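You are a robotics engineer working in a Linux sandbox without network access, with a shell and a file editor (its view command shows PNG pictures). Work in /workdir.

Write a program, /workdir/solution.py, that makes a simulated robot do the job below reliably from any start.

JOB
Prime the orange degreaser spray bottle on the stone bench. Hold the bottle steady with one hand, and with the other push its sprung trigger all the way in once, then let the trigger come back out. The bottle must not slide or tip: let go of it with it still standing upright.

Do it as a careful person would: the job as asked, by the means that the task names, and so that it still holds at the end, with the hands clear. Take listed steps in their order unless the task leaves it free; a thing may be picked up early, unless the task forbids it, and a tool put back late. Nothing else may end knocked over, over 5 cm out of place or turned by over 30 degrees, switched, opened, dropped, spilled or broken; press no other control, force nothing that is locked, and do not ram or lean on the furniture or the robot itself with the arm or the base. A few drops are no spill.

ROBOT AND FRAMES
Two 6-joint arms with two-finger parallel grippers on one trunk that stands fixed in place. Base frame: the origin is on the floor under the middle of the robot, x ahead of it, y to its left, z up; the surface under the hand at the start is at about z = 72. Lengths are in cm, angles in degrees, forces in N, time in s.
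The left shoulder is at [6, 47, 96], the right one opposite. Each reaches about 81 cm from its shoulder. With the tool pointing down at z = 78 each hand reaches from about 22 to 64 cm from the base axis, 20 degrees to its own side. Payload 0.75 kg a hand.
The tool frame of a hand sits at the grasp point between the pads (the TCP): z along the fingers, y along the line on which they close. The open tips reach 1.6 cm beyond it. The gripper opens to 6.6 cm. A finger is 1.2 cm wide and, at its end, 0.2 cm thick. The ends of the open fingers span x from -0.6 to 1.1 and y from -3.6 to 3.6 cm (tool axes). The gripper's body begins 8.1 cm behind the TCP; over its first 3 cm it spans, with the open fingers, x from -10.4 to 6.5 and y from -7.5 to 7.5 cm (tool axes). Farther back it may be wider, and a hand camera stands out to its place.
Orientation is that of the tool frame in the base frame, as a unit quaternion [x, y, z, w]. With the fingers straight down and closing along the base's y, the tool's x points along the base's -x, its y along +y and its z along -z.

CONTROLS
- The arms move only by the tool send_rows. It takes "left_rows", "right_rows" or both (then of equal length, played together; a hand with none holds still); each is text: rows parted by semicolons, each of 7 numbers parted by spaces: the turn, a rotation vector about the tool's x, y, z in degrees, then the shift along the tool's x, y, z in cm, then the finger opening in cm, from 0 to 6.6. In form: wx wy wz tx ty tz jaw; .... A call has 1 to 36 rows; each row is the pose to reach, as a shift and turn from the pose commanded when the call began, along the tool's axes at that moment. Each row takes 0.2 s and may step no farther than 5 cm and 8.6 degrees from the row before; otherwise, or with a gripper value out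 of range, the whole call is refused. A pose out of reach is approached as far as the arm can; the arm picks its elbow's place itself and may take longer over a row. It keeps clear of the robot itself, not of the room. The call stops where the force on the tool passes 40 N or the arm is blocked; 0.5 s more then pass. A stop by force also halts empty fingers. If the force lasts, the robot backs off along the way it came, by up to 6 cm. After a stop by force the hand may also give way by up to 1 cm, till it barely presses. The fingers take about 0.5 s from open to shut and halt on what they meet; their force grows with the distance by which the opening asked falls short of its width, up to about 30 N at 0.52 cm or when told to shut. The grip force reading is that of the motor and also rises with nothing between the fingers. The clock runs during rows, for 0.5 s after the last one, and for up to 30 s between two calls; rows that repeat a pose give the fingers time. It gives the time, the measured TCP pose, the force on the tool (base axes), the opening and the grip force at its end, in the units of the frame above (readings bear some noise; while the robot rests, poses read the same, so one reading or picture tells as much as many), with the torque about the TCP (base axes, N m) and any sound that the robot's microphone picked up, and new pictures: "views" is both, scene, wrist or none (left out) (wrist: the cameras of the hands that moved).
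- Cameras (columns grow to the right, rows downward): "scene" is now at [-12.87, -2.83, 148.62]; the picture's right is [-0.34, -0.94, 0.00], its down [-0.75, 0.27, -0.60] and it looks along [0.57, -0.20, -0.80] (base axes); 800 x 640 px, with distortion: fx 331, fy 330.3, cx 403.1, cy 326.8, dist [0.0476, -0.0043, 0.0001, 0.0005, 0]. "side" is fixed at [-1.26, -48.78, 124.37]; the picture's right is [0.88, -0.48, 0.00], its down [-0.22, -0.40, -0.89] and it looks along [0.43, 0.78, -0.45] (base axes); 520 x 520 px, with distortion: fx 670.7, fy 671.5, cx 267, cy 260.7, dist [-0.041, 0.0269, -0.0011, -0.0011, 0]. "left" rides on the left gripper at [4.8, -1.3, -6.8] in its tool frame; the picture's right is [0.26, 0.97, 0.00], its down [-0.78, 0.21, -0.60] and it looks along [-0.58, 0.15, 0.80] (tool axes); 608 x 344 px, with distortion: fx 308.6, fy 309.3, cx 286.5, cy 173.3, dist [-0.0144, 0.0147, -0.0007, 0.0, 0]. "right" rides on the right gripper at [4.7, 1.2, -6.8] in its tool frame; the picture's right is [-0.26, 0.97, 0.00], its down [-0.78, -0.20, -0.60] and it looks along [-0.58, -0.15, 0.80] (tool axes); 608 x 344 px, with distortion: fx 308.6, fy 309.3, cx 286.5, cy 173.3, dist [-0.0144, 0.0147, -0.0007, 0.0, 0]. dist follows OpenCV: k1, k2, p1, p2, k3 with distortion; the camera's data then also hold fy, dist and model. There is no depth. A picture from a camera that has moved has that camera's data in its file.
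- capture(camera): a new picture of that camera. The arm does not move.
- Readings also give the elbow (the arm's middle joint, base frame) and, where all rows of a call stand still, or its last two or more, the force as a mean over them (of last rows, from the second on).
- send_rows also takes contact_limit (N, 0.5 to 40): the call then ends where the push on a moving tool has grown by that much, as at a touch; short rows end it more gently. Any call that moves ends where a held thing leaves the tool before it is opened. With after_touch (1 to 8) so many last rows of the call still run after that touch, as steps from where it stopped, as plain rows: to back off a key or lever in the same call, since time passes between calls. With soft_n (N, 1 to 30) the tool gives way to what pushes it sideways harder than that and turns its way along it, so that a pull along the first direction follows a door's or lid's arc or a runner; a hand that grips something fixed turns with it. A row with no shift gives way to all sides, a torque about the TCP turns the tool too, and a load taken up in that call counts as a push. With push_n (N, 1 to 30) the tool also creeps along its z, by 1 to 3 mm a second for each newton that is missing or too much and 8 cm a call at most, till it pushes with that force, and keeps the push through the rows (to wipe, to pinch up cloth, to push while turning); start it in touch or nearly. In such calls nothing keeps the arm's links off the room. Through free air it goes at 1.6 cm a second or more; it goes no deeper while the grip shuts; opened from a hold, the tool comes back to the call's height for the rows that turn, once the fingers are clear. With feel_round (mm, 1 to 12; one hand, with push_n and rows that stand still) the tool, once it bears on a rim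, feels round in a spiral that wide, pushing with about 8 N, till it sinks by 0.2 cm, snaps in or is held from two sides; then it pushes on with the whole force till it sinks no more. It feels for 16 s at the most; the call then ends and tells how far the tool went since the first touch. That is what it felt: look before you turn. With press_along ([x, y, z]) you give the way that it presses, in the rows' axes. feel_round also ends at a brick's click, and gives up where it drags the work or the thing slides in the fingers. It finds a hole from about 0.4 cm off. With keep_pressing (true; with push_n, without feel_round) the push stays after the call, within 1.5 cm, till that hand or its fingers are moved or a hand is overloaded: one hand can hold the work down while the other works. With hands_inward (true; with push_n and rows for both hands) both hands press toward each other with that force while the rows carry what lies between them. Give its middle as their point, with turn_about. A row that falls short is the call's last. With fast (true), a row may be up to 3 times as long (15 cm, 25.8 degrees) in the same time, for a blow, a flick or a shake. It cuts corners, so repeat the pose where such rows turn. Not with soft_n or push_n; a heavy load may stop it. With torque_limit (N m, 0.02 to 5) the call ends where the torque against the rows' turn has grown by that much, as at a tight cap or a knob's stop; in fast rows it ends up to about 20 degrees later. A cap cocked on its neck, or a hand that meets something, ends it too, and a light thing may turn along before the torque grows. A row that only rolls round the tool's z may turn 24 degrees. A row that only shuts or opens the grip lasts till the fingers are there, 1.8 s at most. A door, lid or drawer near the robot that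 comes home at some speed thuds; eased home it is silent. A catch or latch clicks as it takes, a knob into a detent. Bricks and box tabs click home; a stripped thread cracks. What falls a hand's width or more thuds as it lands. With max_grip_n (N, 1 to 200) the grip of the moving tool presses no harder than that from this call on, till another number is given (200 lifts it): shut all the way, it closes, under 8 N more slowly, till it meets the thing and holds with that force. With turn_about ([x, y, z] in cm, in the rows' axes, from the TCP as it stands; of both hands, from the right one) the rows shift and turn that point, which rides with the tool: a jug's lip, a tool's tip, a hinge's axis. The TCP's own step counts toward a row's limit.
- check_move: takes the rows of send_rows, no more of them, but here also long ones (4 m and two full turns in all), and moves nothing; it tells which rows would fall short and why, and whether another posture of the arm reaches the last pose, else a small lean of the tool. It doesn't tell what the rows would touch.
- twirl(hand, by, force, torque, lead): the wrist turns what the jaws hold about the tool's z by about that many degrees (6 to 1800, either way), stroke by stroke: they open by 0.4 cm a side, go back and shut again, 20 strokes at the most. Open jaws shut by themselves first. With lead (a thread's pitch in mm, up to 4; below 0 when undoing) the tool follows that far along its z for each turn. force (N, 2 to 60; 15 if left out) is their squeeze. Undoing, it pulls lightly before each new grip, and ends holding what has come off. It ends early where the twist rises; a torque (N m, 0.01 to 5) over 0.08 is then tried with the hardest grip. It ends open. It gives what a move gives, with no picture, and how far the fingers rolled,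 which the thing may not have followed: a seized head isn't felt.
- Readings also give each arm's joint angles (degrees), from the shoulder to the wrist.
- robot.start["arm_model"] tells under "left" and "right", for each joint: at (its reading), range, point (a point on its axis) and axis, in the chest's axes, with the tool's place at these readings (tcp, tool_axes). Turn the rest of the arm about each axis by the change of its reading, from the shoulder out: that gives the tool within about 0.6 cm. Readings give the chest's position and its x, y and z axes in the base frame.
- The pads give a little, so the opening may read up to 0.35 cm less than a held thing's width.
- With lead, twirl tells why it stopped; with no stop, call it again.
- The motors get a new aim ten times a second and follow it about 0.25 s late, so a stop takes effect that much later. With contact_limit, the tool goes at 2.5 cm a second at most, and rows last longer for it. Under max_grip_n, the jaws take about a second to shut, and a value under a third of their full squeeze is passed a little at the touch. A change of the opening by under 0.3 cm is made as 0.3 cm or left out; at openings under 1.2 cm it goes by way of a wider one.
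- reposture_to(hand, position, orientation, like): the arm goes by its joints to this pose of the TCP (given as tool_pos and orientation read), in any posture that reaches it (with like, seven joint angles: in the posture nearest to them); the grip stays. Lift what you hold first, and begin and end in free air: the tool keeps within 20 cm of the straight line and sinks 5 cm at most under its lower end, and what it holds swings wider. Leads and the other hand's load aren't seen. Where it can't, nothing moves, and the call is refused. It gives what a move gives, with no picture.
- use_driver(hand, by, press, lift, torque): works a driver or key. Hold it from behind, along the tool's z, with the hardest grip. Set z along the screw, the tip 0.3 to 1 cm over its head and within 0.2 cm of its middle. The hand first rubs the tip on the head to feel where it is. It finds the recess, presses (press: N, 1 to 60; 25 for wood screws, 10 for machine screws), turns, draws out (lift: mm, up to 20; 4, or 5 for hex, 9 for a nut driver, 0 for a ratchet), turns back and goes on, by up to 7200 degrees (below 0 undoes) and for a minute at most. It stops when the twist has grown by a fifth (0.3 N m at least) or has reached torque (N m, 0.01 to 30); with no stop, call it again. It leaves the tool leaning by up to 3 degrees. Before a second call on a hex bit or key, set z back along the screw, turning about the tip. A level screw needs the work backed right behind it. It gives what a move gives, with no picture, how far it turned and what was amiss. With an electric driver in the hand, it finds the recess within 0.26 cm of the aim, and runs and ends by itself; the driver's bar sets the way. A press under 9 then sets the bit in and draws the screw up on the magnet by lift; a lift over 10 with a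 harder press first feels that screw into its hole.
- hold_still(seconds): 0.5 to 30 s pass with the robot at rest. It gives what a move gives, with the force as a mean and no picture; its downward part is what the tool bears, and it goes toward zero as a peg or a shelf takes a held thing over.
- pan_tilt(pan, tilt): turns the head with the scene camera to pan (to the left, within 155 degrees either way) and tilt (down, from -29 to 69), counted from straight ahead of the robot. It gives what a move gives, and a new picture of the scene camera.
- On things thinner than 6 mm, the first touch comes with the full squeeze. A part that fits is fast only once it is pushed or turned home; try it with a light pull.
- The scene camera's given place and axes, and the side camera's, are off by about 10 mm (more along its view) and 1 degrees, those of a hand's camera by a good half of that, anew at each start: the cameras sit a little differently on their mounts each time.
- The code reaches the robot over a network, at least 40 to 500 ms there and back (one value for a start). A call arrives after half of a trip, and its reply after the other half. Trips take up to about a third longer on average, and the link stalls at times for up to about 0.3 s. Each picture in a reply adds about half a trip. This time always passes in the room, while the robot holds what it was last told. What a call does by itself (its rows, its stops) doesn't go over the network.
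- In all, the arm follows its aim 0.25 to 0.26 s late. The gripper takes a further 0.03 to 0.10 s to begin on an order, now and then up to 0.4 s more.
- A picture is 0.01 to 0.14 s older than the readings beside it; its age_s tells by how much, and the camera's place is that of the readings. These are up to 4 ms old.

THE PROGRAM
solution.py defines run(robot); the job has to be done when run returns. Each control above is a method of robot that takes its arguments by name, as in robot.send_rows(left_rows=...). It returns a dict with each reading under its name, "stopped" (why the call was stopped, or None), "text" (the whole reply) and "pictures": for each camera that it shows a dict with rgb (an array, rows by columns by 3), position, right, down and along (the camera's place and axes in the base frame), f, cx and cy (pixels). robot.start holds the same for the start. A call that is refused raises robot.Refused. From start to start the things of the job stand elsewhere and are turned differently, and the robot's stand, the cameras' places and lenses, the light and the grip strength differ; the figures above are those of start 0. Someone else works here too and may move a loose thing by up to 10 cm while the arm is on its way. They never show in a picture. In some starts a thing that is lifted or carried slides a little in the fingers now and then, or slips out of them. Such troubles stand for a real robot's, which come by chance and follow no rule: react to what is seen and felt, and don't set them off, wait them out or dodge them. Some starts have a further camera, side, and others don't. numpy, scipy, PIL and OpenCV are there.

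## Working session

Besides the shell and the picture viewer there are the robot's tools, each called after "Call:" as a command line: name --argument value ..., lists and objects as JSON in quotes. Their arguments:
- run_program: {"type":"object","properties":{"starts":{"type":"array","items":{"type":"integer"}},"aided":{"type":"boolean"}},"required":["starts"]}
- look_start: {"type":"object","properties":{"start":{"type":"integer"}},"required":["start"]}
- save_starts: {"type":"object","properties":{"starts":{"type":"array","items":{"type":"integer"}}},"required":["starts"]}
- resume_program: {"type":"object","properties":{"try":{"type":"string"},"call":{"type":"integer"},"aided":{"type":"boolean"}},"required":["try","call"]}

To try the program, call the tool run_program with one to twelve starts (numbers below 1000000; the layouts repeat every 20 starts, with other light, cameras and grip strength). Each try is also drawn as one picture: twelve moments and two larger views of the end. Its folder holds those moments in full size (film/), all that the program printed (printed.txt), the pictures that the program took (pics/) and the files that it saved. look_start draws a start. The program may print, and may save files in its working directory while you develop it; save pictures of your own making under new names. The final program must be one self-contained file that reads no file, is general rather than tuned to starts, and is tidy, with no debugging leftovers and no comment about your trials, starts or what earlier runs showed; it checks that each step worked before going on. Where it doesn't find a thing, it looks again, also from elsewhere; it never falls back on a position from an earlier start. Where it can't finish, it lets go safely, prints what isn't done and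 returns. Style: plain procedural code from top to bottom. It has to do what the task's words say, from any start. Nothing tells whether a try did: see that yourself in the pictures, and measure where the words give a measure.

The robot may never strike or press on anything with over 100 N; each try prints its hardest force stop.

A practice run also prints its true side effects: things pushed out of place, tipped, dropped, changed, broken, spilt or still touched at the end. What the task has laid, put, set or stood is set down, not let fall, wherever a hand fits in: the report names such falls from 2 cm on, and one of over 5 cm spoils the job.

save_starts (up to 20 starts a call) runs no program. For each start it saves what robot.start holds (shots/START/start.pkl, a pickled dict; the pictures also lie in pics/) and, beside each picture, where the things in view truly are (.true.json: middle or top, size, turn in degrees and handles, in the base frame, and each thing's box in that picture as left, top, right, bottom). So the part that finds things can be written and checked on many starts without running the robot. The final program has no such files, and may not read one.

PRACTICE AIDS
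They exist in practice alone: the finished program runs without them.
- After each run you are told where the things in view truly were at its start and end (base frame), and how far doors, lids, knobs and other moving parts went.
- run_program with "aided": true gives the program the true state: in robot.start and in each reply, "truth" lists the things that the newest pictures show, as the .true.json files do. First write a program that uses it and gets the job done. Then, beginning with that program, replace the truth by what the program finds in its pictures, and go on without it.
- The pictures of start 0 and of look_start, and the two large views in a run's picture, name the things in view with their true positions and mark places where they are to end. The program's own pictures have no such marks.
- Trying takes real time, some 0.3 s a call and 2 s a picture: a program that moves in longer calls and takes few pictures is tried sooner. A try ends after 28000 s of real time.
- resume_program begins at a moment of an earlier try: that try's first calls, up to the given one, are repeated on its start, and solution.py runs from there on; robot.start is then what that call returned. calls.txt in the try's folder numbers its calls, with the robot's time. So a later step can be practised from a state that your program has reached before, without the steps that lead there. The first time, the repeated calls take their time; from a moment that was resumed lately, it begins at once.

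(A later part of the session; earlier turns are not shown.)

```bash
cd /workdir && ls runs/014_start4063 runs/014_start4063/film; cat runs/014_start4063/printed.txt; cut -c1-150 runs/014_start4063/calls.txt | head -230
```

```text
runs/014_start4063:
calls.txt
film
film.png
pics
printed.txt
solution.py

runs/014_start4063/film:
00_0s.png
01_26s.png
02_44s.png
03_73s.png
04_98s.png
05_132s.png
06_150s.png
07_191s.png
08_239s.png
09_284s.png
10_334s.png
11_392s.png
Beginning anew, as the right camera does not show the bottle where it was.
Beginning anew, as the right camera does not show the bottle where it was.
Primed. The bottle stands upright, 0.1 cm from where it was found.
1 2.8 s send_rows
2 3.8 s send_rows
3 4.8 s send_rows
4 9.0 s send_rows
5 10.0 s send_rows
6 10.9 s send_rows
7 13.0 s pan_tilt
8 19.0 s send_rows
9 20.0 s send_rows
10 22.1 s send_rows
11 23.0 s send_rows
12 25.9 s send_rows
13 26.9 s send_rows
14 28.9 s send_rows
15 29.9 s send_rows
16 31.8 s send_rows
17 32.8 s send_rows
18 34.8 s send_rows
19 35.7 s send_rows
20 37.1 s send_rows
21 38.1 s send_rows
22 43.5 s send_rows
23 45.9 s send_rows
24 47.6 s send_rows
25 55.3 s send_rows
26 56.4 s send_rows
27 59.3 s send_rows
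28 60.2 s send_rows
29 62.2 s send_rows
30 63.2 s send_rows
31 64.9 s send_rows
32 65.9 s send_rows
33 67.4 s send_rows
34 68.4 s send_rows
35 69.7 s send_rows
36 70.7 s send_rows
37 72.0 s send_rows
38 73.4 s send_rows
39 74.4 s send_rows
40 76.9 s send_rows
41 77.8 s send_rows
42 80.2 s send_rows
43 81.2 s send_rows
44 83.3 s send_rows
45 84.3 s send_rows
46 86.5 s send_rows
47 87.4 s send_rows
48 89.5 s send_rows
49 90.5 s send_rows
50 92.3 s send_rows
51 94.3 s send_rows
52 95.7 s send_rows
53 97.0 s send_rows
54 98.4 s send_rows
55 99.7 s send_rows
56 101.1 s send_rows
57 102.2 s send_rows
58 103.8 s send_rows
59 105.4 s send_rows
60 108.0 s send_rows
61 114.9 s send_rows
62 115.8 s send_rows
63 118.5 s send_rows
64 120.1 s send_rows
65 121.8 s send_rows
66 123.6 s send_rows
67 125.9 s send_rows
68 127.7 s send_rows
69 132.2 s send_rows
70 133.4 s pan_tilt
71 139.2 s send_rows
72 140.1 s send_rows
73 142.2 s send_rows
74 143.1 s send_rows
75 146.0 s send_rows
76 146.9 s send_rows
77 149.0 s send_rows
78 149.9 s send_rows
79 151.7 s send_rows
80 152.6 s send_rows
81 154.4 s send_rows
82 155.4 s send_rows
83 156.8 s send_rows
84 157.8 s send_rows
85 159.0 s send_rows
86 160.0 s send_rows
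87 161.2 s send_rows
88 162.2 s send_rows
89 163.4 s send_rows
90 164.4 s send_rows
91 169.6 s send_rows
92 172.0 s send_rows
93 173.8 s send_rows
94 180.9 s send_rows
95 181.9 s send_rows
96 184.7 s send_rows
97 185.8 s send_rows
98 187.8 s send_rows
99 188.7 s send_rows
100 190.3 s send_rows
101 191.3 s send_rows
102 192.9 s send_rows
103 194.0 s send_rows
104 195.2 s send_rows
105 196.7 s send_rows
106 197.7 s send_rows
107 199.7 s send_rows
108 200.6 s send_rows
109 202.6 s send_rows
110 203.6 s send_rows
111 205.6 s send_rows
112 206.6 s send_rows
113 208.5 s send_rows
114 209.5 s send_rows
115 211.4 s send_rows
116 212.3 s send_rows
117 214.2 s send_rows
118 216.2 s send_rows
119 217.7 s send_rows
120 219.0 s send_rows
121 220.4 s send_rows
122 221.8 s send_rows
123 223.1 s send_rows
124 224.7 s send_rows
125 226.4 s send_rows
126 229.0 s send_rows
127 235.9 s send_rows
128 236.8 s send_rows
129 239.4 s send_rows
130 241.0 s send_rows
131 242.7 s send_rows
132 244.6 s send_rows
133 247.0 s send_rows
134 248.7 s send_rows
135 253.1 s send_rows
136 254.3 s pan_tilt
137 259.8 s send_rows
138 260.8 s send_rows
139 262.8 s send_rows
140 263.8 s send_rows
141 266.6 s send_rows
142 267.7 s send_rows
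143 269.8 s send_rows
144 270.7 s send_rows
145 272.5 s send_rows
146 273.4 s send_rows
147 275.2 s send_rows
148 276.2 s send_rows
149 277.5 s send_rows
150 278.5 s send_rows
151 283.8 s send_rows
152 286.2 s send_rows
153 287.9 s send_rows
154 292.9 s send_rows
155 293.8 s send_rows
156 296.7 s send_rows
157 297.7 s send_rows
158 299.6 s send_rows
159 300.5 s send_rows
160 302.2 s send_rows
161 303.1 s send_rows
162 304.8 s send_rows
163 305.8 s send_rows
164 307.3 s send_rows
165 308.3 s send_rows
166 309.6 s send_rows
167 311.0 s send_rows
168 311.9 s send_rows
169 314.4 s send_rows
170 315.4 s send_rows
171 317.7 s send_rows
172 318.7 s send_rows
173 321.0 s send_rows
174 321.9 s send_rows
175 324.4 s send_rows
176 325.4 s send_rows
177 327.5 s send_rows
178 328.4 s send_rows
179 330.7 s send_rows
180 331.8 s send_rows
181 334.1 s send_rows
182 335.1 s send_rows
183 337.4 s send_rows
184 338.4 s send_rows
185 340.6 s send_rows
186 341.6 s send_rows
187 344.0 s send_rows
188 345.0 s send_rows
189 347.4 s send_rows
190 348.5 s send_rows
191 351.0 s send_rows
192 352.4 s send_rows
193 353.7 s send_rows
194 355.1 s send_rows
195 356.4 s send_rows
196 357.8 s send_rows
197 359.1 s send_rows
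198 360.0 s send_rows
199 362.5 s send_rows
200 363.8 s send_rows
201 365.4 s send_rows
202 368.3 s send_rows
203 372.9 s send_rows
204 373.9 s send_rows
205 376.5 s send_rows
206 378.0 s send_rows
207 379.6 s send_rows
208 381.4 s send_rows
209 383.8 s send_rows
210 385.6 s send_rows
211 390.0 s send_rows
212 391.2 s pan_tilt
```

```bash
cd /workdir && ls runs/014_start4063/pics | head -150 | tr '\n' ' '; cat dev/build.sh; cat dev/rep.py; sed -n 300,345p solution.py
```

```text
000_left.json 000_left.png 000_right.json 000_right.png 000_scene.json 000_scene.png 000_side.json 000_side.png 003_left.json 003_left.png 007_right.json 007_right.png 008_scene.json 008_scene.png 011_left.json 011_left.png 013_left.json 013_left.png 016_left.json 016_left.png 018_left.json 018_left.png 021_left.json 021_left.png 023_left.json 023_left.png 026_left.json 026_left.png 033_right.json 033_right.png 035_right.json 035_right.png 038_right.json 038_right.png 040_right.json 040_right.png 043_right.json 043_right.png 045_right.json 045_right.png 049_right.json 049_right.png 051_right.json 051_right.png 054_right.json 054_right.png 056_right.json 056_right.png 059_right.json 059_right.png 061_right.json 061_right.png 062_right.json 062_right.png 088_scene.json 088_scene.png 090_left.json 090_left.png 093_left.json 093_left.png 095_left.json 095_left.png 097_left.json 097_left.png 100_left.json 100_left.png 102_left.json 102_left.png 104_left.json 104_left.png 107_left.json 107_left.png 109_left.json 109_left.png 111_left.json 111_left.png 118_right.json 118_right.png 120_right.json 120_right.png 122_right.json 122_right.png 124_right.json 124_right.png 127_right.json 127_right.png 130_right.json 130_right.png 132_right.json 132_right.png 135_right.json 135_right.png 137_right.json 137_right.png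 139_right.json 139_right.png 141_right.json 141_right.png 142_right.json 142_right.png 165_scene.json 165_scene.png 167_left.json 167_left.png 169_left.json 169_left.png 171_left.json 171_left.png 174_left.json 174_left.png 176_left.json 176_left.png 178_left.json 178_left.png 180_left.json 180_left.png 186_right.json 186_right.png 188_right.json 188_right.png 191_right.json 191_right.png 193_right.json 193_right.png 195_right.json 195_right.png 197_right.json 197_right.png 200_right.json 200_right.png 202_right.json 202_right.png 205_right.json 205_right.png 207_right.json 207_right.png 209_right.json 209_right.png 211_right.json 211_right.png 213_right.json 213_right.png 216_right.json 216_right.png 218_right.json 218_right.png 220_right.json 220_right.png 222_right.json 222_right.png #!/bin/bash
cd /workdir
cat src/p*.py | sed 's/^def run(robot)/def _run(robot)/' > solution.py; cat dev/wrap.py >> solution.py; python -c "import ast;ast.parse(open('solution.py').read())"
from lib import *
import os
def load(path):
    L,S=pickle.load(open(path+'/log.pkl','rb')); return L,S
def pic(r,c):
    p=dict(r['pictures'][c]); p['rgb']=cv2.imdecode(p['rgb'],1); return p
def tru(r):
    t=r.get('truth') or []
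    b=[x for x in t if x['name']=='degreaser spray']; g=[x for x in t if x['name']=='degreaser spray trigger']
    return (b[0] if b else None),(g[0] if g else None)
def seen_view(L,s):
    r=L[s['call']-1][3]; v=prepare(pic(r,s['hand'])); hide_fingers(v,s['mount'],r[s['hand']+'_gripper_width']); return v
if __name__=='__main__':
    path=sorted(glob.glob('/workdir/runs/*'+sys.argv[1]))[-1]; L,S=load(path); lo=int(sys.argv[2]) if len(sys.argv)>2 else 0; hi=int(sys.argv[3]) if len(sys.argv)>3 else 9999
    byc={s['call']-1:s for s in S}; ims=[];nm=[]
    for i,(st,name,kw,r) in enumerate(L):
        if not lo<=i<=hi: continue
        b,g=tru(r); T=(' | %s y%.0f t%s g%s'%(b['centre'],b['yaw'],b['tilt'],g and g['now'])) if b else ''
        if name=='send_rows' and i not in byc:
            h='left' if 'left_rows' in kw else 'right'
            print(i,'%.0f'%r['t'],'>'.join(st.split('>')[-3:-1]),h[0],r[h+'_tool_pos'],'F',np.round(r[h+'_wrist_force']).astype(int),r[h+'_gripper_width'],r['stopped'] or '')
        elif i in byc:
            s=byc[i]; tool=inv(s['pose'])@s['mount']; d=difference(s['expected'],s['pose'],CENTRE)
            print(i,'   SEE',s['hand'][0],'q %.2f'%s['share'],'tip',carry(tool,TIP),'jump',d[:3],np.degrees(d[3:]).round(1),s['extra'] if s['extra'] is not None else '',T)
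            ims.append(draw(seen_view(L,s),RIGID+s['parts'],s['pose'],1,False)); nm.append('%d %.2f'%(i,s['share']))
        elif T: print(i,name,T)
    for k in range(0,len(ims),24): cv2.imwrite('/workdir/tmp/z%d.png'%(k//24),tile(ims[k:k+24],4,456,258,nm[k:k+24]))
    rgb = sum(sample(view["rgb"], lines + k * along) for k in (-1.2, 0, 1.2)) / 3
    orange, usable = sample(view["orange"], lines), sample(view["usable"], lines)
    strength = np.sqrt(norm(rgb[:, 3:-1] - rgb[:, 1:-3], axis=2) / 12)
    drop = np.sqrt(np.clip((orange[:, :-4] - orange[:, 4:]) * sign[:, None], 0, 1))
    plain = 0.8 * (1 - np.maximum(orange[:, :-4], orange[:, 4:]))
    score = strength * np.where(sign[:, None] != 0, drop, plain) * usable[:, :-4] * usable[:, 4:]
    offset, height = peaks(score * np.exp(-0.5 * np.linspace(-1.1, 1.1, score.shape[1]) ** 2), reach)
    return offset, np.minimum(height, 1.2) * (height > 0.4)


def fit_outline(view, pose, angle, spread, reaches, spacing=4.0):
    """The bottle's pose in the camera's frame and its trigger's angle, drawn onto the edges from a guess that is
    good to the given spread, with the shares of the whole outline and of the trigger's that are found."""
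    guess, guessed_angle = pose, angle
    for reach in reaches:
        points, pixels, normals, part, sign = outline(view, bottle_parts(angle), pose, spacing)
        if len(points) < 25:
            return dict(pose=pose, angle=angle, share=0.0, trigger_share=0.0)
        offset, weight = find_edges(view, pixels, normals, sign, reach)
        slope, on_trigger = slopes(view, pose, points, normals, CENTRE), part >= len(RIGID)
        slope = np.column_stack([slope, np.radians(slopes(view, pose, points, normals, PIVOT)[:, 4]) * on_trigger])
        away = np.r_[difference(guess, pose, CENTRE), angle - guessed_angle]
        step = robust_step(slope, offset, weight, reach, away, spread)
        pose, angle = nudge(pose, step, CENTRE), angle + step[6]
    found = (weight > 0) * np.exp(-0.5 * (offset - slope @ step) ** 2)
    return dict(pose=pose, angle=angle, share=found.sum() / max(len(found), 100),
                trigger_share=found[on_trigger].sum() / max(on_trigger.sum(), 15))


def match_orange(view, pose, radius, scales):
    """The pose, swung about the camera and moved nearer or farther, whose orange parts cover the most orange."""
    pad = radius // 2
    cover = cv2.resize((view["orange"] - 0.35) * view["usable"], None, fx=0.5, fy=0.5, interpolation=cv2.INTER_AREA)
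    cover = cv2.copyMakeBorder(cover, *[2 * pad] * 4, cv2.BORDER_CONSTANT, value=0)
    best, found = 0, pose
    for scale in scales:
        moved = shift(*carry(pose, CENTRE) * (scale - 1)) @ pose
        mask = np.zeros(np.array(cover.shape) - 2 * pad, np.uint8)
        for corners, colour, _ in sorted(bottle_parts(), key=lambda part: -carry(moved, part[0])[:, 2].mean()):
            seen = carry(moved, corners)
            if seen[:, 2].min() > 1:
                hull = cv2.convexHull(np.round(8 * (project(view, seen) / 2 + pad)).astype(np.int32))
                cv2.fillConvexPoly(mask, hull, int(colour == ORANGE), shift=3)
        _, top, _, at = cv2.minMaxLoc(cv2.matchTemplate(cover, mask.astype(np.float32), cv2.TM_CCORR))
        if top > best and mask.any():
            middle = np.argwhere(mask).mean(0)[::-1] - pad
```

View /workdir/runs/014_start4063/film.png

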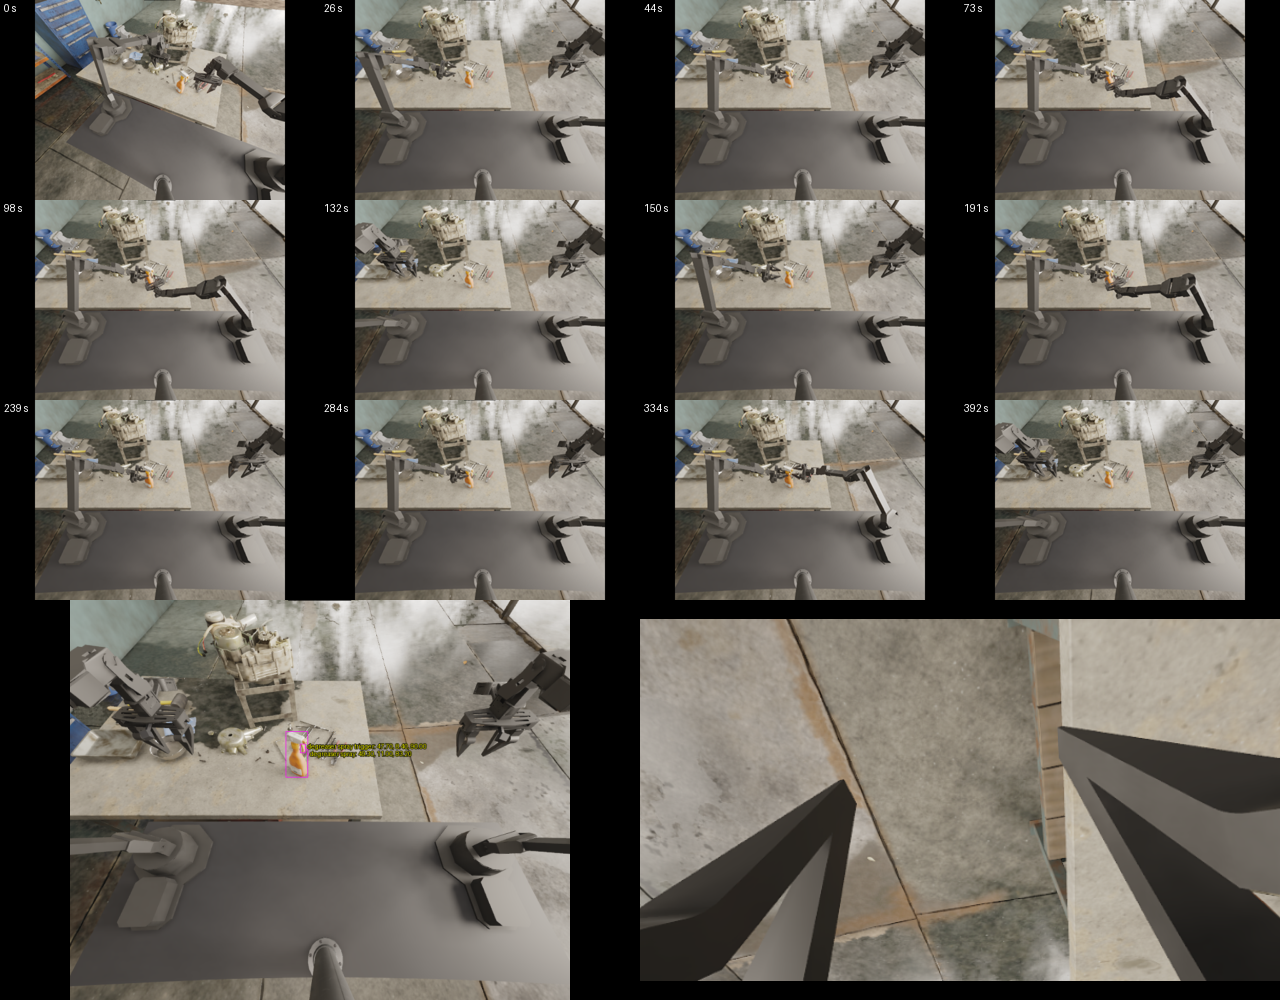

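```bash
cd /workdir && cat > dev/t30.py <<'EOF'
import cv2,sys,numpy as np
run=sys.argv[1]; names=sys.argv[2:]
ims=[]
for n in names:
    im=cv2.imread(f'/workdir/runs/{run}/pics/{n}.png'); cv2.putText(im,n,(5,20),0,0.6,(0,255,0),2); ims.append(im)
while len(ims)%3: ims.append(ims[0]*0)
cv2.imwrite('/workdir/tmp/a.png',np.vstack([np.hstack(ims[i:i+3]) for i in range(0,len(ims),3)]))
EOF
python dev/t30.py 014_start4063 045_right 054_right 056_right 059_right 061_right 062_right 130_right 139_right 142_right; cat dev/wrap.py; cat dev/t11.py
```

```text
# ======== development logging
import pickle, traceback, sys
_LOG=[]; _SEEN=[]
class _Spy:
    def __init__(s,r): s._r=r; s.start=r.start; s.Refused=r.Refused
    def __getattr__(s,name):
        f=getattr(s._r,name)
        def call(**kw):
            st=[x.name for x in traceback.extract_stack()[:-1]]; st=st[st.index('_run')+1:] if '_run' in st else st[-3:]
            r=f(**kw)
            _LOG.append(('>'.join(x for x in st if x[0]!='_'),name,kw,{k:(v if k!='pictures' else {c:dict(p,rgb=cv2.imencode('.png',p['rgb'])[1]) for c,p in v.items()}) for k,v in r.items()}))
            return r
        return call
_track=track
def track(view,expected,first=False,trigger=None):
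    f=_track(view,expected,first,trigger); arm=sys._getframe(1).f_locals['arm']
    _SEEN.append(dict(call=len(_LOG),hand=arm['hand'],pose=f['pose'],share=f['share'],expected=expected,mount=arm['mount'],extra=None if trigger is None else np.array([f['angle'],f['trigger_share']]),parts=bottle_parts(f['angle'])[len(RIGID):],first=first))
    return f
_advance=advance
def advance(bot,s,step):
    _advance(bot,s,step); _LOG[-1][3]['state']={k:np.array(s[k]) for k in ('depth','force','trim','brace')}
def run(robot):
    s=robot.start
    _LOG.append(('','start',{},{k:(v if k!='pictures' else {c:dict(p,rgb=cv2.imencode('.png',p['rgb'])[1]) for c,p in v.items()}) for k,v in s.items()}))
    try: _run(_Spy(robot))
    except Exception: print(traceback.format_exc()[-900:])
    pickle.dump((_LOG,_SEEN),open('log.pkl','wb'))
SPOOF=False
_find=find_bottle
def find_bottle(bot):
    b=_find(bot)
    if SPOOF and not bot.get('spoofed'):
        bot['spoofed']=True; rng=np.random.default_rng(int(abs(b[0,3])*1000)); a=rng.uniform(0,6.28); d=rng.uniform(5,10); y=rng.uniform(-25,25)
        print('spoof %.1f %.1f yaw %.0f'%(d*np.cos(a),d*np.sin(a),y)); b=shift(d*np.cos(a),d*np.sin(a),0)@b@frame(spin([0,0,np.radians(y)]),[0,0,0])
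    return b
from t10 import *
for run in sys.argv[1:]:
  for path in sorted(glob.glob('/workdir/runs/'+run+'*')):
    L,S=load(path); print(path); byc={s['call']-1:s for s in S}
    st=dict(L[0][3]); aims={h:tool_pose(st,h) for h in HANDS}; B=None
    ph=[s['hand'] for s in S if s['extra'] is not None]
    if not ph: continue
    h=ph[0]; o=[x for x in HANDS if x!=h][0]; on=False; state=dict(depth=0,force=0,trim=np.zeros(3),brace=np.zeros(3))
    for i,(stk,name,kw,r) in enumerate(L):
        for x in HANDS:
            if x+'_rows' in kw:
                v=np.array(kw[x+'_rows'].split(';')[-1].split(),float); aims[x]=tool_pose(r,x) if r['stopped'] else nudge(aims[x],np.r_[v[3:6],np.radians(v[:3])],np.zeros(3))
        b,g=tru(r); state=r.get('state',state)
        if 'set_jaw' in stk and B is None: B=true_pose(lastb); R=B[:3,:3]; c0=np.array(lastb['centre'])
        if b: lastb=b
        isx=i in byc and byc[i]['extra'] is not None
        if isx and not on: on=True; rest=np.array(r[o+'_tool_pos'])
        if isx or 'let_out' in stk:
            f=lambda v,n=1:'['+' '.join('%5.*f'%(n,x) for x in v)+']'
            line=[i,'P%3.0f'%norm(r[h+'_wrist_force']),'d%.2f f%.1f'%(state['depth'],state['force']),f(state['trim']@R)[6:],'H%3.0f'%norm(r[o+'_wrist_force']),'br',f(state['brace']@R)[:12],'mv',f((r[o+'_tool_pos']-rest)@R,2)]
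            if isx:
                s=byc[i]; T=inv(s['pose'])@s['mount']; fy=np.sign(T[0,1])*3.3
                line+=['tip',f(carry(T,TIP+[0,fy,0]),2),'q%.2f'%s['share'],f(s['extra'],2),g and g['now'],b and f((b['centre']-c0)@R)+' %d'%b['tilt']]
            print(' '.join(' '.join(map(str,line)).split()))
```

View /workdir/tmp/a.png

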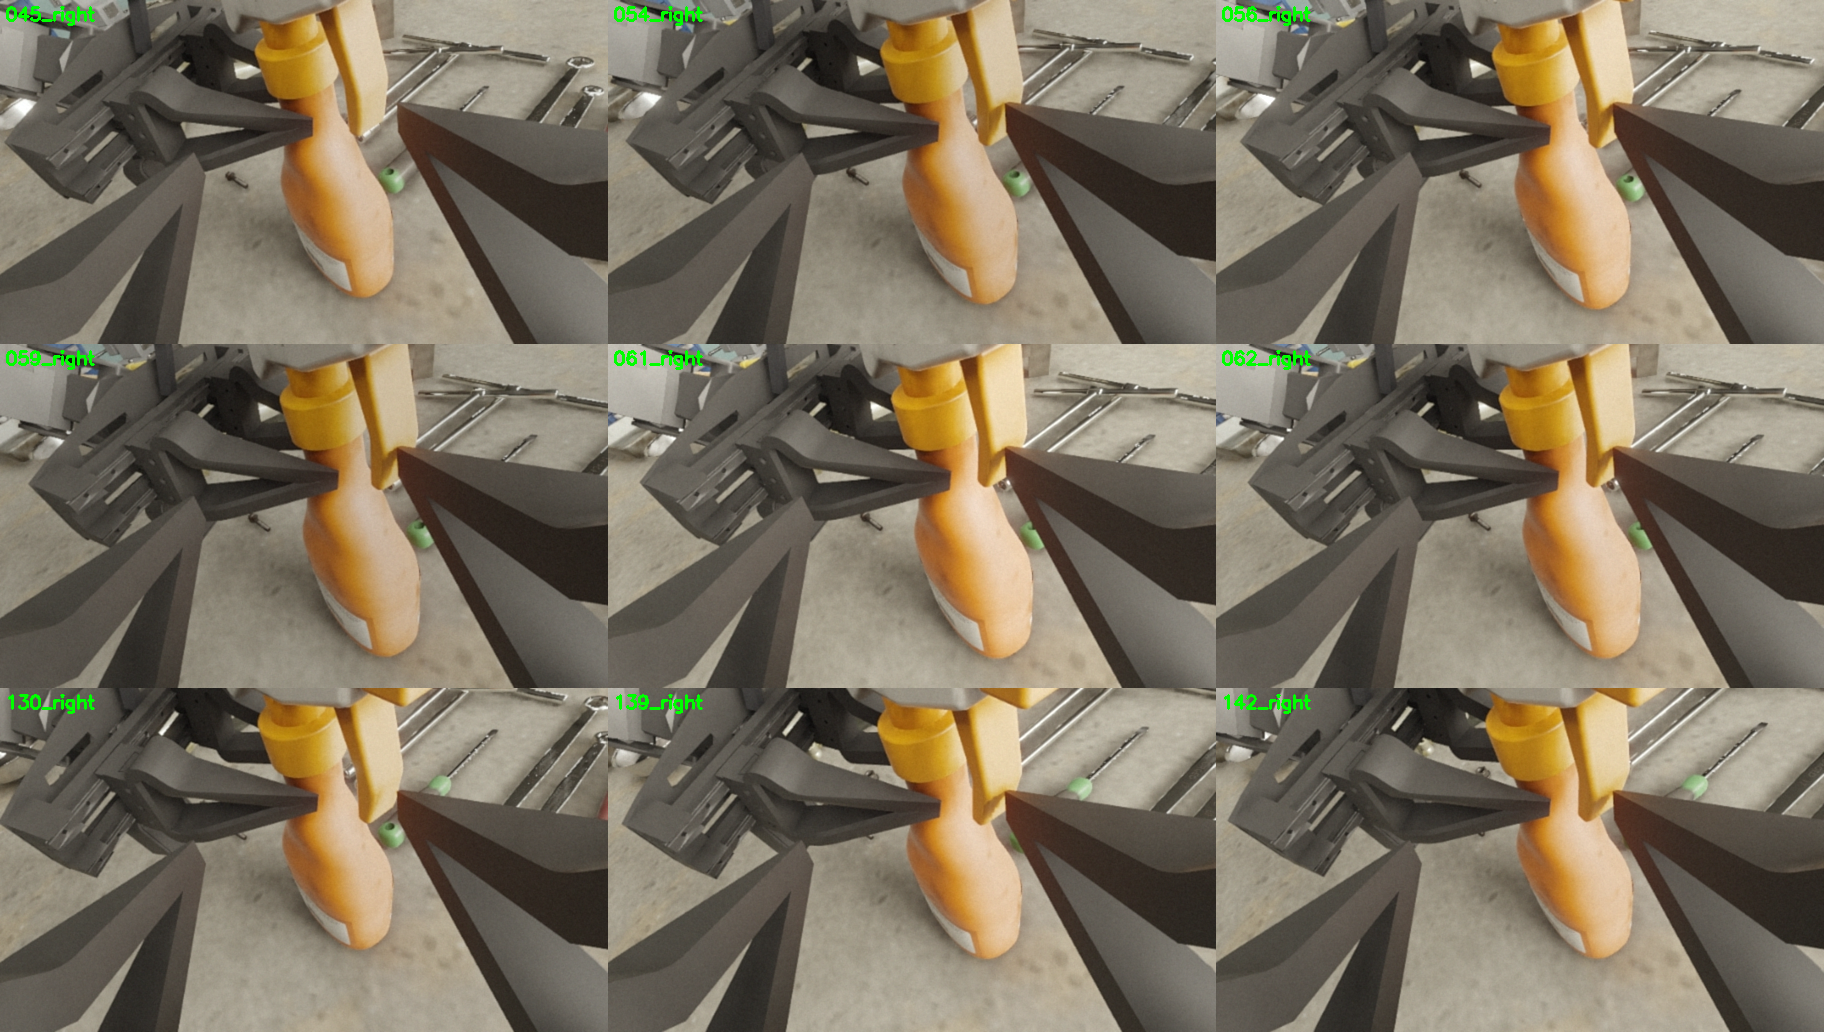

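```bash
cd /workdir && cp -r src dev/src_v014 && bash dev/build.sh && echo ok
```

```text
ok
```

Call:
run_program --starts '[4063,4147]' --aided true

```text
start 4063: the program ran to its end; ended at 363 s after 191 calls; force stops 0; side effects: none; picture: runs/015_start4063/film.png
truly, at the start (base frame, cm): degreaser spray middle [49.2, 10.9, 83.2], turned 57.0 degrees; degreaser spray trigger middle [47.6, 8.3, 90.0], turned to -0.0 degrees (shut 0.0, open 20.0); cover bolt middle [55.0, 25.4, 72.4], turned -26.0 degrees; cover bolt middle [57.0, 32.4, 72.4], turned 51.0 degrees; flywheel nut middle [62.5, 28.5, 72.5], turned -70.0 degrees; bent holding rod middle [63.9, 20.6, 72.3], turned -152.0 degrees; pliers middle [61.7, -6.8, 72.8], turned 160.0 degrees; magneto cover middle [71.0, 44.3, 74.6], turned -104.0 degrees; small ring spanner middle [64.9, -3.2, 72.4], turned 157.0 degrees; flat screwdriver middle [64.8, 6.0, 73.1], turned -24.0 degrees; puller bolt middle [75.5, 17.5, 77.9], turned to 0.0 degrees (shut 0.0, open 1440.0); cover bolt middle [55.6, 58.9, 72.4], turned -9.0 degrees; puller spindle middle [75.5, 17.5, 75.6], slid to 0.0 (shut 0.0, open 0.6); long ring spanner middle [67.7, -1.8, 72.4], turned 156.0 degrees; flywheel puller middle [75.5, 17.5, 74.0], turned -90.0 degrees; cover bolt middle [79.4, 32.1, 72.4], turned 91.0 degrees
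truly, at the end (base frame, cm): degreaser spray middle [49.4, 10.9, 83.2], turned 57.0 degrees; degreaser spray trigger middle [47.7, 8.3, 90.0], turned to -0.0 degrees (shut 0.0, open 20.0)
truly, parts that move: degreaser spray trigger turns from 0 (shut) to 20 (open) degrees: -0 at the start, -0 to 20 on the way, -0 at the end; puller bolt turns from 0 (shut) to 1440 (open) degrees: 0 at the start, 0 to 0 on the way, 0 at the end; puller spindle slides from 0 (shut) to 6 (open) mm: 0 at the start, 0 to 0 on the way, 0 at the end
Beginning anew, as the right camera does not show the bottle where it was.
Beginning anew, as the right camera does not show the bottle where it was.
Primed. The bottle stands upright, 0.1 cm from where it was found.

start 4147: the program ran to its end; ended at 164 s after 85 calls; force stops 0; side effects: none; picture: runs/015_start4147/film.png
truly, at the start (base frame, cm): degreaser spray middle [44.0, 0.2, 83.2], turned 142.0 degrees; degreaser spray trigger middle [46.4, -1.7, 90.0], turned to -0.0 degrees (shut 0.0, open 20.0); cover bolt middle [55.0, 25.4, 72.4], turned -26.0 degrees; pliers middle [61.7, -6.8, 72.8], turned 160.0 degrees; cover bolt middle [57.0, 32.4, 72.4], turned 51.0 degrees; flywheel nut middle [62.5, 28.5, 72.5], turned -70.0 degrees; small ring spanner middle [64.8, -3.3, 72.4], turned 157.0 degrees; bent holding rod middle [63.9, 20.6, 72.3], turned -152.0 degrees; flat screwdriver middle [64.8, 6.0, 73.1], turned -24.0 degrees; long ring spanner middle [67.7, -1.8, 72.4], turned 156.0 degrees; puller bolt middle [75.5, 17.5, 77.9], turned to 0.0 degrees (shut 0.0, open 1440.0); puller spindle middle [75.5, 17.5, 75.6], slid to 0.0 (shut 0.0, open 0.6); flywheel puller middle [75.5, 17.5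, 74.0], turned -90.0 degrees
truly, at the end (base frame, cm): degreaser spray middle [43.9, 0.3, 83.2], turned 143.0 degrees; degreaser spray trigger middle [46.3, -1.6, 90.0], turned to -0.0 degrees (shut 0.0, open 20.0)
truly, parts that move: degreaser spray trigger turns from 0 (shut) to 20 (open) degrees: -0 at the start, -0 to 20 on the way, -0 at the end; puller bolt turns from 0 (shut) to 1440 (open) degrees: 0 at the start, 0 to 0 on the way, 0 at the end; puller spindle slides from 0 (shut) to 6 (open) mm: 0 at the start, 0 to 0 on the way, 0 at the end
Primed. The bottle stands upright, 0.3 cm from where it was found.
```

```bash
cd /workdir/dev && python t11.py 015_start4063 | grep -v '^[0-9]* P.*mv \[[^]]*\]$' | cut -c1-200; python rep.py 015_start4063 | grep SEE | cut -c1-110 | head -40; ls ../runs/014_start4147/pics | grep png | tr '\n' ' '
```

```text
/workdir/runs/015_start4063
38 P 3 d0.35 f0.0 0.0 0.0] H 11 br [ 0.0 0.0 mv [ 0.00 0.00 0.00] tip [ 5.17 -0.05 17.06] q0.59 [ 0.33 0.51] -0.0 [ 0.0 0.0 0.0] 0
40 P 6 d0.70 f0.0 -0.0 -0.2] H 9 br [ 0.0 0.0 mv [ 0.00 0.00 0.00] tip [ 4.72 -0.05 16.75] q0.61 [ 1.17 0.51] -0.0 [ 0.0 0.0 0.0] 0
42 P 9 d1.01 f0.0 -0.0 -0.2] H 10 br [ 0.0 0.0 mv [-0.01 0.00 0.00] tip [ 4.43 -0.06 16.68] q0.60 [ 1.22 0.48] -0.0 [ 0.0 0.0 0.0] 0
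44 P 11 d1.26 f0.0 -0.0 -0.2] H 11 br [ 0.9 -0.2 mv [-0.24 0.06 0.04] tip [ 4.25 0.01 16.63] q0.53 [ 2.20 0.39] 0.4 [ -0.2 0.1 0.1] 1
46 P 16 d1.47 f0.3 -0.0 -0.2] H 11 br [ 1.9 -0.5 mv [-0.27 0.05 0.05] tip [ 4.09 0.01 16.56] q0.60 [ 5.28 0.42] 3.7 [ -0.2 0.1 0.1] 1
48 P 13 d1.72 f0.3 -0.0 -0.2] H 12 br [ 3.2 -0.8 mv [-0.30 0.06 0.06] tip [ 3.89 -0.01 16.49] q0.63 [ 9.31 0.43] 8.0 [ -0.3 0.1 0.1] 1
50 P 14 d1.98 f0.2 -0.0 -0.2] H 11 br [ 4.4 -1.0 mv [-0.32 0.05 0.06] tip [ 3.62 -0.02 16.44] q0.59 [14.06 0.17] 12.9 [ -0.3 0.1 0.1] 1
51 P 13 d1.98 f0.2 -0.0 -0.2] H 12 br [ 4.4 -1.0 mv [-0.36 0.05 0.07] tip [ 3.64 -0.02 16.44] q0.58 [13.86 0.19] 12.6 [ -0.3 0.1 0.1] 1
145 P 14 d0.34 f0.0 0.0 0.0] H 10 br [ 0.0 0.0 mv [ 0.00 0.25 -0.08] tip [ 5.34 -0.14 16.85] q0.79 [ 0.39 0.93] -0.0 [ -0.0 0.2 0.1] 1
147 P 4 d0.76 f0.0 0.0 -0.0] H 9 br [ -0.0 0.0 mv [ 0.01 0.24 -0.08] tip [ 4.93 -0.09 16.90] q0.79 [ 0.37 0.93] -0.0 [ -0.0 0.2 0.1] 0
149 P 8 d1.14 f0.0 0.0 -0.1] H 8 br [ -0.0 0.1 mv [ 0.01 0.23 -0.08] tip [ 4.56 -0.02 16.74] q0.77 [ 0.31 0.93] -0.0 [ -0.1 0.2 0.1] 0
151 P 2 d1.38 f0.1 0.0 -0.1] H 13 br [ 0.7 0.1 mv [-0.17 0.25 -0.02] tip [ 4.49 -0.01 16.63] q0.78 [ 0.92 0.92] 0.6 [ -0.2 0.3 0.1] 1
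153 P 5 d1.60 f0.3 0.0 -0.1] H 11 br [ 1.6 0.0 mv [-0.23 0.28 -0.02] tip [ 4.33 -0.01 16.57] q0.79 [ 3.57 0.94] 3.3 [ -0.2 0.2 0.1] 1
155 P 5 d1.87 f0.2 0.0 -0.1] H 11 br [ 2.8 -0.3 mv [-0.32 0.32 -0.02] tip [ 4.17 -0.00 16.52] q0.77 [ 6.40 0.92] 6.0 [ -0.3 0.3 0.1] 1
157 P 5 d2.09 f0.3 0.0 -0.1] H 12 br [ 4.1 -0.5 mv [-0.32 0.31 -0.02] tip [ 3.93 -0.01 16.41] q0.81 [10.62 0.94] 10.1 [ -0.3 0.3 0.1] 1
159 P 4 d2.29 f0.7 0.0 -0.1] H 15 br [ 5.5 -0.7 mv [-0.32 0.29 -0.02] tip [ 3.72 -0.01 16.38] q0.81 [14.38 0.94] 13.8 [ -0.3 0.3 0.1] 1
161 P 8 d2.43 f1.5 0.0 -0.1] H 15 br [ 6.7 -0.9 mv [-0.31 0.29 -0.03] tip [ 3.54 -0.02 16.35] q0.79 [17.39 0.90] 17.0 [ -0.3 0.3 0.1] 1
163 P 12 d2.44 f2.4 0.0 -0.1] H 16 br [ 7.9 -1.0 mv [-0.25 0.26 -0.04] tip [ 3.47 -0.02 16.34] q0.80 [18.53 0.91] 18.2 [ -0.2 0.2 0.1] 1
165 P 10 d2.44 f3.5 0.0 -0.1] H 19 br [ 8.5 -0.8 mv [-0.18 0.18 -0.05] tip [ 3.37 -0.02 16.33] q0.79 [20.31 0.88] 20.0 [ -0.2 0.2 0.1] 1
167 P 16 d2.50 f4.1 0.0 -0.1] H 17 br [ 9.3 -0.5 mv [-0.20 0.18 -0.05] tip [ 3.36 -0.02 16.33] q0.79 [20.35 0.87] 20.0 [ -0.2 0.2 0.1] 1
169 P 15 d2.51 f5.1 0.0 -0.1] H 24 br [ 10.1 -0.2 mv [-0.20 0.18 -0.05] tip [ 3.37 -0.01 16.33] q0.79 [20.35 0.90] 20.0 [ -0.2 0.2 0.1] 1
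177 P 1 d-0.43 f1.4 0.0 -0.0] H 12 br [ 0.9 0.8 mv [-0.04 0.20 -0.09] tip [ 6.12 -0.32 16.71] q0.82 [ 0.24 0.91] -0.0 [ -0.1 0.2 0.0] 0
9    SEE l q 0.80 tip [-13.78  -3.74  27.35] jump [ 3.1  -4.63 -1.41] [-6.8 -0.3  1.6]   | [49.2, 10.9, 83.2] 
11    SEE l q 0.83 tip [-11.03  -7.28  25.75] jump [ 0.05  0.09 -0.35] [ 0.2 -0.1  0.3]   | [49.2, 10.9, 83.2]
13    SEE l q 0.86 tip [-6.61 -5.25 19.92] jump [0.07 0.39 0.37] [ 0.5 -0.3 -0.3]   | [49.2, 10.9, 83.2] y57 t
15    SEE l q 0.80 tip [-4.24 -3.34 16.46] jump [-0.11  0.29  0.23] [ 0.3 -0.5 -0.4]   | [49.2, 10.9, 83.2] y5
17    SEE l q 0.77 tip [-1.78 -1.2  15.35] jump [0.02 0.14 0.15] [-0.   0.1 -0.3]   | [49.2, 10.9, 83.2] y57 t
19    SEE l q 0.78 tip [ 0.63  0.53 14.83] jump [0.09 0.14 0.16] [-0.   0.4 -0.2]   | [49.2, 10.9, 83.2] y57 t
21    SEE l q 0.79 tip [ 0.65  0.53 14.8 ] jump [-0.01  0.01  0.01] [0.  0.  0.2]   | [49.2, 10.9, 83.2] y57 t
26    SEE r q 0.70 tip [16.9  -8.89 25.08] jump [-1.23 -2.01 -0.53] [-2.5  0.1  4.1]   | [49.2, 10.9, 83.2] y5
28    SEE r q 0.68 tip [10.17 -6.97 20.18] jump [0.39 0.33 0.  ] [ 0.3  0.2 -0.4]   | [49.2, 10.9, 83.2] y57 t
30    SEE r q 0.58 tip [ 7.5  -5.05 17.95] jump [0.05 0.23 0.05] [ 0.1 -0.1 -0.1]   | [49.2, 10.9, 83.2] y57 t
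32    SEE r q 0.54 tip [ 5.48 -3.84 16.91] jump [0.05 0.09 0.04] [0.  0.1 0. ]   | [49.2, 10.9, 83.2] y57 t0 g
33    SEE r q 0.56 tip [ 5.47 -3.84 16.9 ] jump [0.05 0.11 0.04] [ 0.   0.  -0.1]   | [49.2, 10.9, 83.2] y57 t
35    SEE r q 0.56 tip [ 3.89 -2.87 16.81] jump [-0.    0.03  0.08] [ 0.   0.2 -0.1]   | [49.2, 10.9, 83.2] y5
38    SEE r q 0.59 tip [ 3.57 -2.94 17.07] jump [ 0.02  0.04 -0.03] [ 0.1 -0.1  0. ] [0.33 0.51]  | [49.2, 10.
40    SEE r q 0.61 tip [ 3.18 -2.97 16.77] jump [ 0.09 -0.04  0.04] [0.  0.  0.1] [1.17 0.51]  | [49.2, 10.9, 
42    SEE r q 0.60 tip [ 2.94 -3.   16.72] jump [-0.01  0.06  0.01] [-0.   0.   0.1] [1.22 0.48]  | [49.2, 10.
44    SEE r q 0.53 tip [ 2.8  -2.96 16.7 ] jump [-0.12 -0.02  0.1 ] [ 0.1 -0.4  0.1] [2.2  0.39]  | [49.4, 11.
46    SEE r q 0.60 tip [ 2.68 -2.97 16.64] jump [-0.06  0.04  0.01] [ 0.  -0.3  0.1] [5.28 0.42]  | [49.4, 11.
48    SEE r q 0.63 tip [ 2.52 -3.01 16.59] jump [-0.03  0.02 -0.02] [-0.  -0.3  0. ] [9.31 0.43]  | [49.4, 11.
50    SEE r q 0.59 tip [ 2.3  -3.05 16.55] jump [-0.    0.03 -0.02] [ 0.  -0.1  0. ] [14.06  0.17]  | [49.4, 1
51    SEE r q 0.58 tip [ 2.33 -3.05 16.56] jump [-0.04  0.04 -0.03] [ 0.1 -0.2 -0.1] [13.86  0.19]  | [49.4, 1
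73    SEE l q 0.81 tip [-13.19  -4.4   27.31] jump [ 2.99 -5.33 -1.27] [-6.4 -0.5 -4.2]   | [49.3, 10.9, 83.2]
75    SEE l q 0.83 tip [-10.81  -7.43  25.77] jump [-0.16  0.1  -0.48] [-0.1  0.3  0.5]   | [49.3, 10.9, 83.2]
77    SEE l q 0.87 tip [-6.68 -5.34 20.06] jump [0.13 0.48 0.32] [ 0.3 -0.1 -0.3]   | [49.3, 10.9, 83.2] y57 t
79    SEE l q 0.81 tip [-4.39 -3.32 16.5 ] jump [-0.08  0.28  0.27] [ 0.3 -0.5 -0.4]   | [49.3, 10.9, 83.2] y5
81    SEE l q 0.77 tip [-1.77 -1.21 15.33] jump [-0.04  0.18  0.19] [0.1 0.1 0. ]   | [49.3, 10.9, 83.2] y57 t
83    SEE l q 0.77 tip [ 0.66  0.49 14.51] jump [0.04 0.14 0.18] [-0.   0.1 -0.2]   | [49.3, 10.9, 83.2] y57 t
85    SEE l q 0.77 tip [ 0.68  0.64 14.63] jump [ 0.   -0.02  0.02] [ 0.1  0.  -0.1]   | [49.3, 10.9, 83.2] y5
87    SEE l q 0.77 tip [ 0.69  0.62 14.63] jump [ 0.    0.01 -0.01] [-0.1  0.   0.2]   | [49.3, 10.9, 83.2] y5
92    SEE r q 0.71 tip [15.73 -8.32 26.95] jump [-1.32 -1.8   0.01] [-3.1  0.6  3.7]   | [49.4, 10.8, 83.3] y5
94    SEE r q 0.65 tip [ 9.42 -6.65 21.44] jump [ 0.47  0.27 -0.01] [ 0.1  0.1 -0.4]   | [49.4, 10.8, 83.3] y5
96    SEE r q 0.66 tip [ 7.14 -4.79 18.78] jump [ 0.14  0.18 -0.05] [ 0.1  0.  -0.1]   | [49.4, 10.8, 83.3] y5
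98    SEE r q 0.60 tip [ 5.57 -3.81 17.38] jump [-0.08  0.16 -0.01] [ 0.1 -0.1  0.1]   | [49.4, 10.8, 83.3] y5
100    SEE r q 0.54 tip [ 4.09 -2.91 16.56] jump [-0.02  0.1   0.04] [-0. -0.  0.]   | [49.4, 10.8, 83.3] y57 
101    SEE r q 0.54 tip [ 4.03 -2.91 16.61] jump [-0.01  0.1   0.01] [ 0.  -0.   0.1]   | [49.4, 10.8, 83.3] y
117    SEE l q 0.82 tip [-13.15  -4.34  27.26] jump [ 2.99 -5.34 -1.24] [-6.5 -0.6 -4.2]   | [49.3, 10.9, 83.2
119    SEE l q 0.82 tip [-10.82  -7.47  25.86] jump [-0.16  0.09 -0.47] [0.  0.4 0.5]   | [49.3, 10.9, 83.2] y
121    SEE l q 0.85 tip [-6.52 -5.19 19.99] jump [0.09 0.47 0.34] [ 0.4 -0.1 -0.2]   | [49.3, 10.9, 83.2] y57 
123    SEE l q 0.81 tip [-4.29 -3.35 16.54] jump [-0.09  0.3   0.2 ] [ 0.3 -0.4 -0.4]   | [49.3, 10.9, 83.2] y
125    SEE l q 0.77 tip [-1.81 -1.23 15.43] jump [0.   0.16 0.21] [-0.1  0.  -0.1]   | [49.3, 10.9, 83.2] y57 
000_left.png 000_right.png 000_scene.png 000_side.png 003_left.png 008_right.png 009_scene.png 012_left.png 013_left.png 016_scene.png 019_left.png 021_left.png 024_left.png 026_left.png 029_left.png 031_left.png 038_right.png 040_right.png 043_right.png 046_right.png 048_right.png 052_right.png 055_right.png 057_right.png 060_right.png 062_right.png 065_right.png 067_right.png 070_right.png 072_right.png 075_right.png 077_right.png 080_right.png 082_right.png 085_right.png 087_right.png 097_right.png 113_scene.png 
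```

```bash
cd /workdir/dev && cat lib.py | head -80; cat t10.py | head -30; ls; ls ../shots | tr '\n' ' '
```

```text
import glob,pickle,json,sys,time
src=''.join(open(f).read() for f in sorted(glob.glob('/workdir/src/p*.py')))
exec(compile(src,'sol','exec'))
np.set_printoptions(suppress=True,linewidth=200,precision=2)
def true_pose(b):
    f=np.radians(b['yaw']+180)
    return standing(b['centre'][0]-0.83*np.cos(f),b['centre'][1]-0.83*np.sin(f),b['yaw']+180)
def shot(s):
    d=pickle.load(open(f'/workdir/shots/{s}/start.pkl','rb'))
    b=[t for t in json.load(open(f'/workdir/shots/{s}/pics/000_scene.true.json'))['things'] if t['name']=='degreaser spray'][0]
    return d,true_pose(b)
def draw(v,parts,T,k=3,crop=True,text=''):
    P,x,n,_,sg=outline(v,parts,T,3.0)
    im=cv2.resize(np.clip(v['rgb'],0,255).astype(np.uint8)[...,::-1],None,fx=k,fy=k,interpolation=cv2.INTER_CUBIC)
    if len(x):
        off,wt=find_edges(v,x,n,sg,2)
        for p,f,w in zip(x,off,wt): cv2.circle(im,tuple(((p+.5)*k).astype(int)),1,(0,255,0) if w>0 and abs(f)<1 else (255,0,255),-1)
        if crop:
            a=np.maximum((x.min(0)-10)*k,0).astype(int); b=((x.max(0)+10)*k).astype(int); im=im[a[1]:b[1],a[0]:b[0]].copy()
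    return im
def tile(ims,cols,w,h,names=None):
    out=[]
    for i,im in enumerate(ims):
        s=min(w/im.shape[1],h/im.shape[0]); t=np.zeros((h,w,3),np.uint8); r=cv2.resize(im,None,fx=s,fy=s,interpolation=cv2.INTER_AREA)[:h,:w]; t[:r.shape[0],:r.shape[1]]=r
        if names: cv2.putText(t,names[i],(3,14),0,.45,(0,0,0),3); cv2.putText(t,names[i],(3,14),0,.45,(0,255,255),1)
        out.append(t)
    while len(out)%cols: out.append(out[0]*0)
    return np.vstack([np.hstack(out[i:i+cols]) for i in range(0,len(out),cols)])
from rep import *
def replay(L):
    st=dict(L[0][3]); st['pictures']={c:pic(L[0][3],c) for c in st['pictures']}
    A={h:new_arm(st,h) for h in HANDS}; out=[]
    for i,(s,name,kw,r) in enumerate(L):
        if name not in('send_rows','hold_still'): continue
        for h in HANDS:
            a=A[h]
            if h+'_rows' in kw:
                x=np.array(kw[h+'_rows'].split(';')[-1].split(),float); a['aim']=nudge(a['aim'],np.r_[x[3:6],np.radians(x[:3])],np.zeros(3))
            q=inverse(a,tool_pose(r,h),np.array(r[h+'_joint angles'])[JOINTS]); qa=inverse(a,a['aim'],q)
            T,P,X=forward(a,q); J=np.vstack([np.cross(X,T[:3,3]-P).T/100,X.T])
            tau=J.T@np.r_[r[h+'_wrist_force'],r[h+'_wrist_torque']]
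            out.append((i,h,r['t'],q,qa-q,tau,J,h+'_rows' in kw))
    return A,out
if __name__=='__main__':
    L,S=load(sorted(glob.glob('/workdir/runs/*'+sys.argv[1]))[-1]); A,out=replay(L)
    for h in HANDS:
        o=[x for x in out if x[1]==h]; D=np.array([x[4] for x in o]); T=np.array([x[5] for x in o])
        print(h,[(round(np.polyfit(D[:,j],T[:,j],1)[0],3),round(np.polyfit(D[:,j],T[:,j],1)[1],2),round(np.corrcoef(D[:,j],T[:,j])[0,1],2)) for j in range(6)])
    for x in out:
        if x[1]=='left' and 22<=x[0]<=96 and (x[0]<34 or x[0]%3==0): print(x[0],x[2],'lead',x[4],'tau',x[5])
base.py
build.sh
bund.py
e1.py
e2.py
explore_head.py
fing.py
lib.py
mont.py
rect.py
rep.py
src_v011
src_v012
src_v014
sum.py
t1.py
t10.py
t11.py
t12.py
t13.py
t14.py
t15.py
t16.py
t17.py
t18.py
t19.py
t2.py
t20.py
t21.py
t22.py
t23.py
t24.py
t25.py
t3.py
t30.py
t4.py
t5.py
t6.py
t7.py
t8.py
t9.py
vis.py
wrap.py
zoom.py
0 1 10 11 12 13 14 15 16 17 18 19 2 3 4 5 6 7 8 9 
```

```bash
cd /workdir && python dev/t30.py 014_start4147 003_left 012_left 013_left 019_left 021_left 024_left
```

```text
(no output)
```

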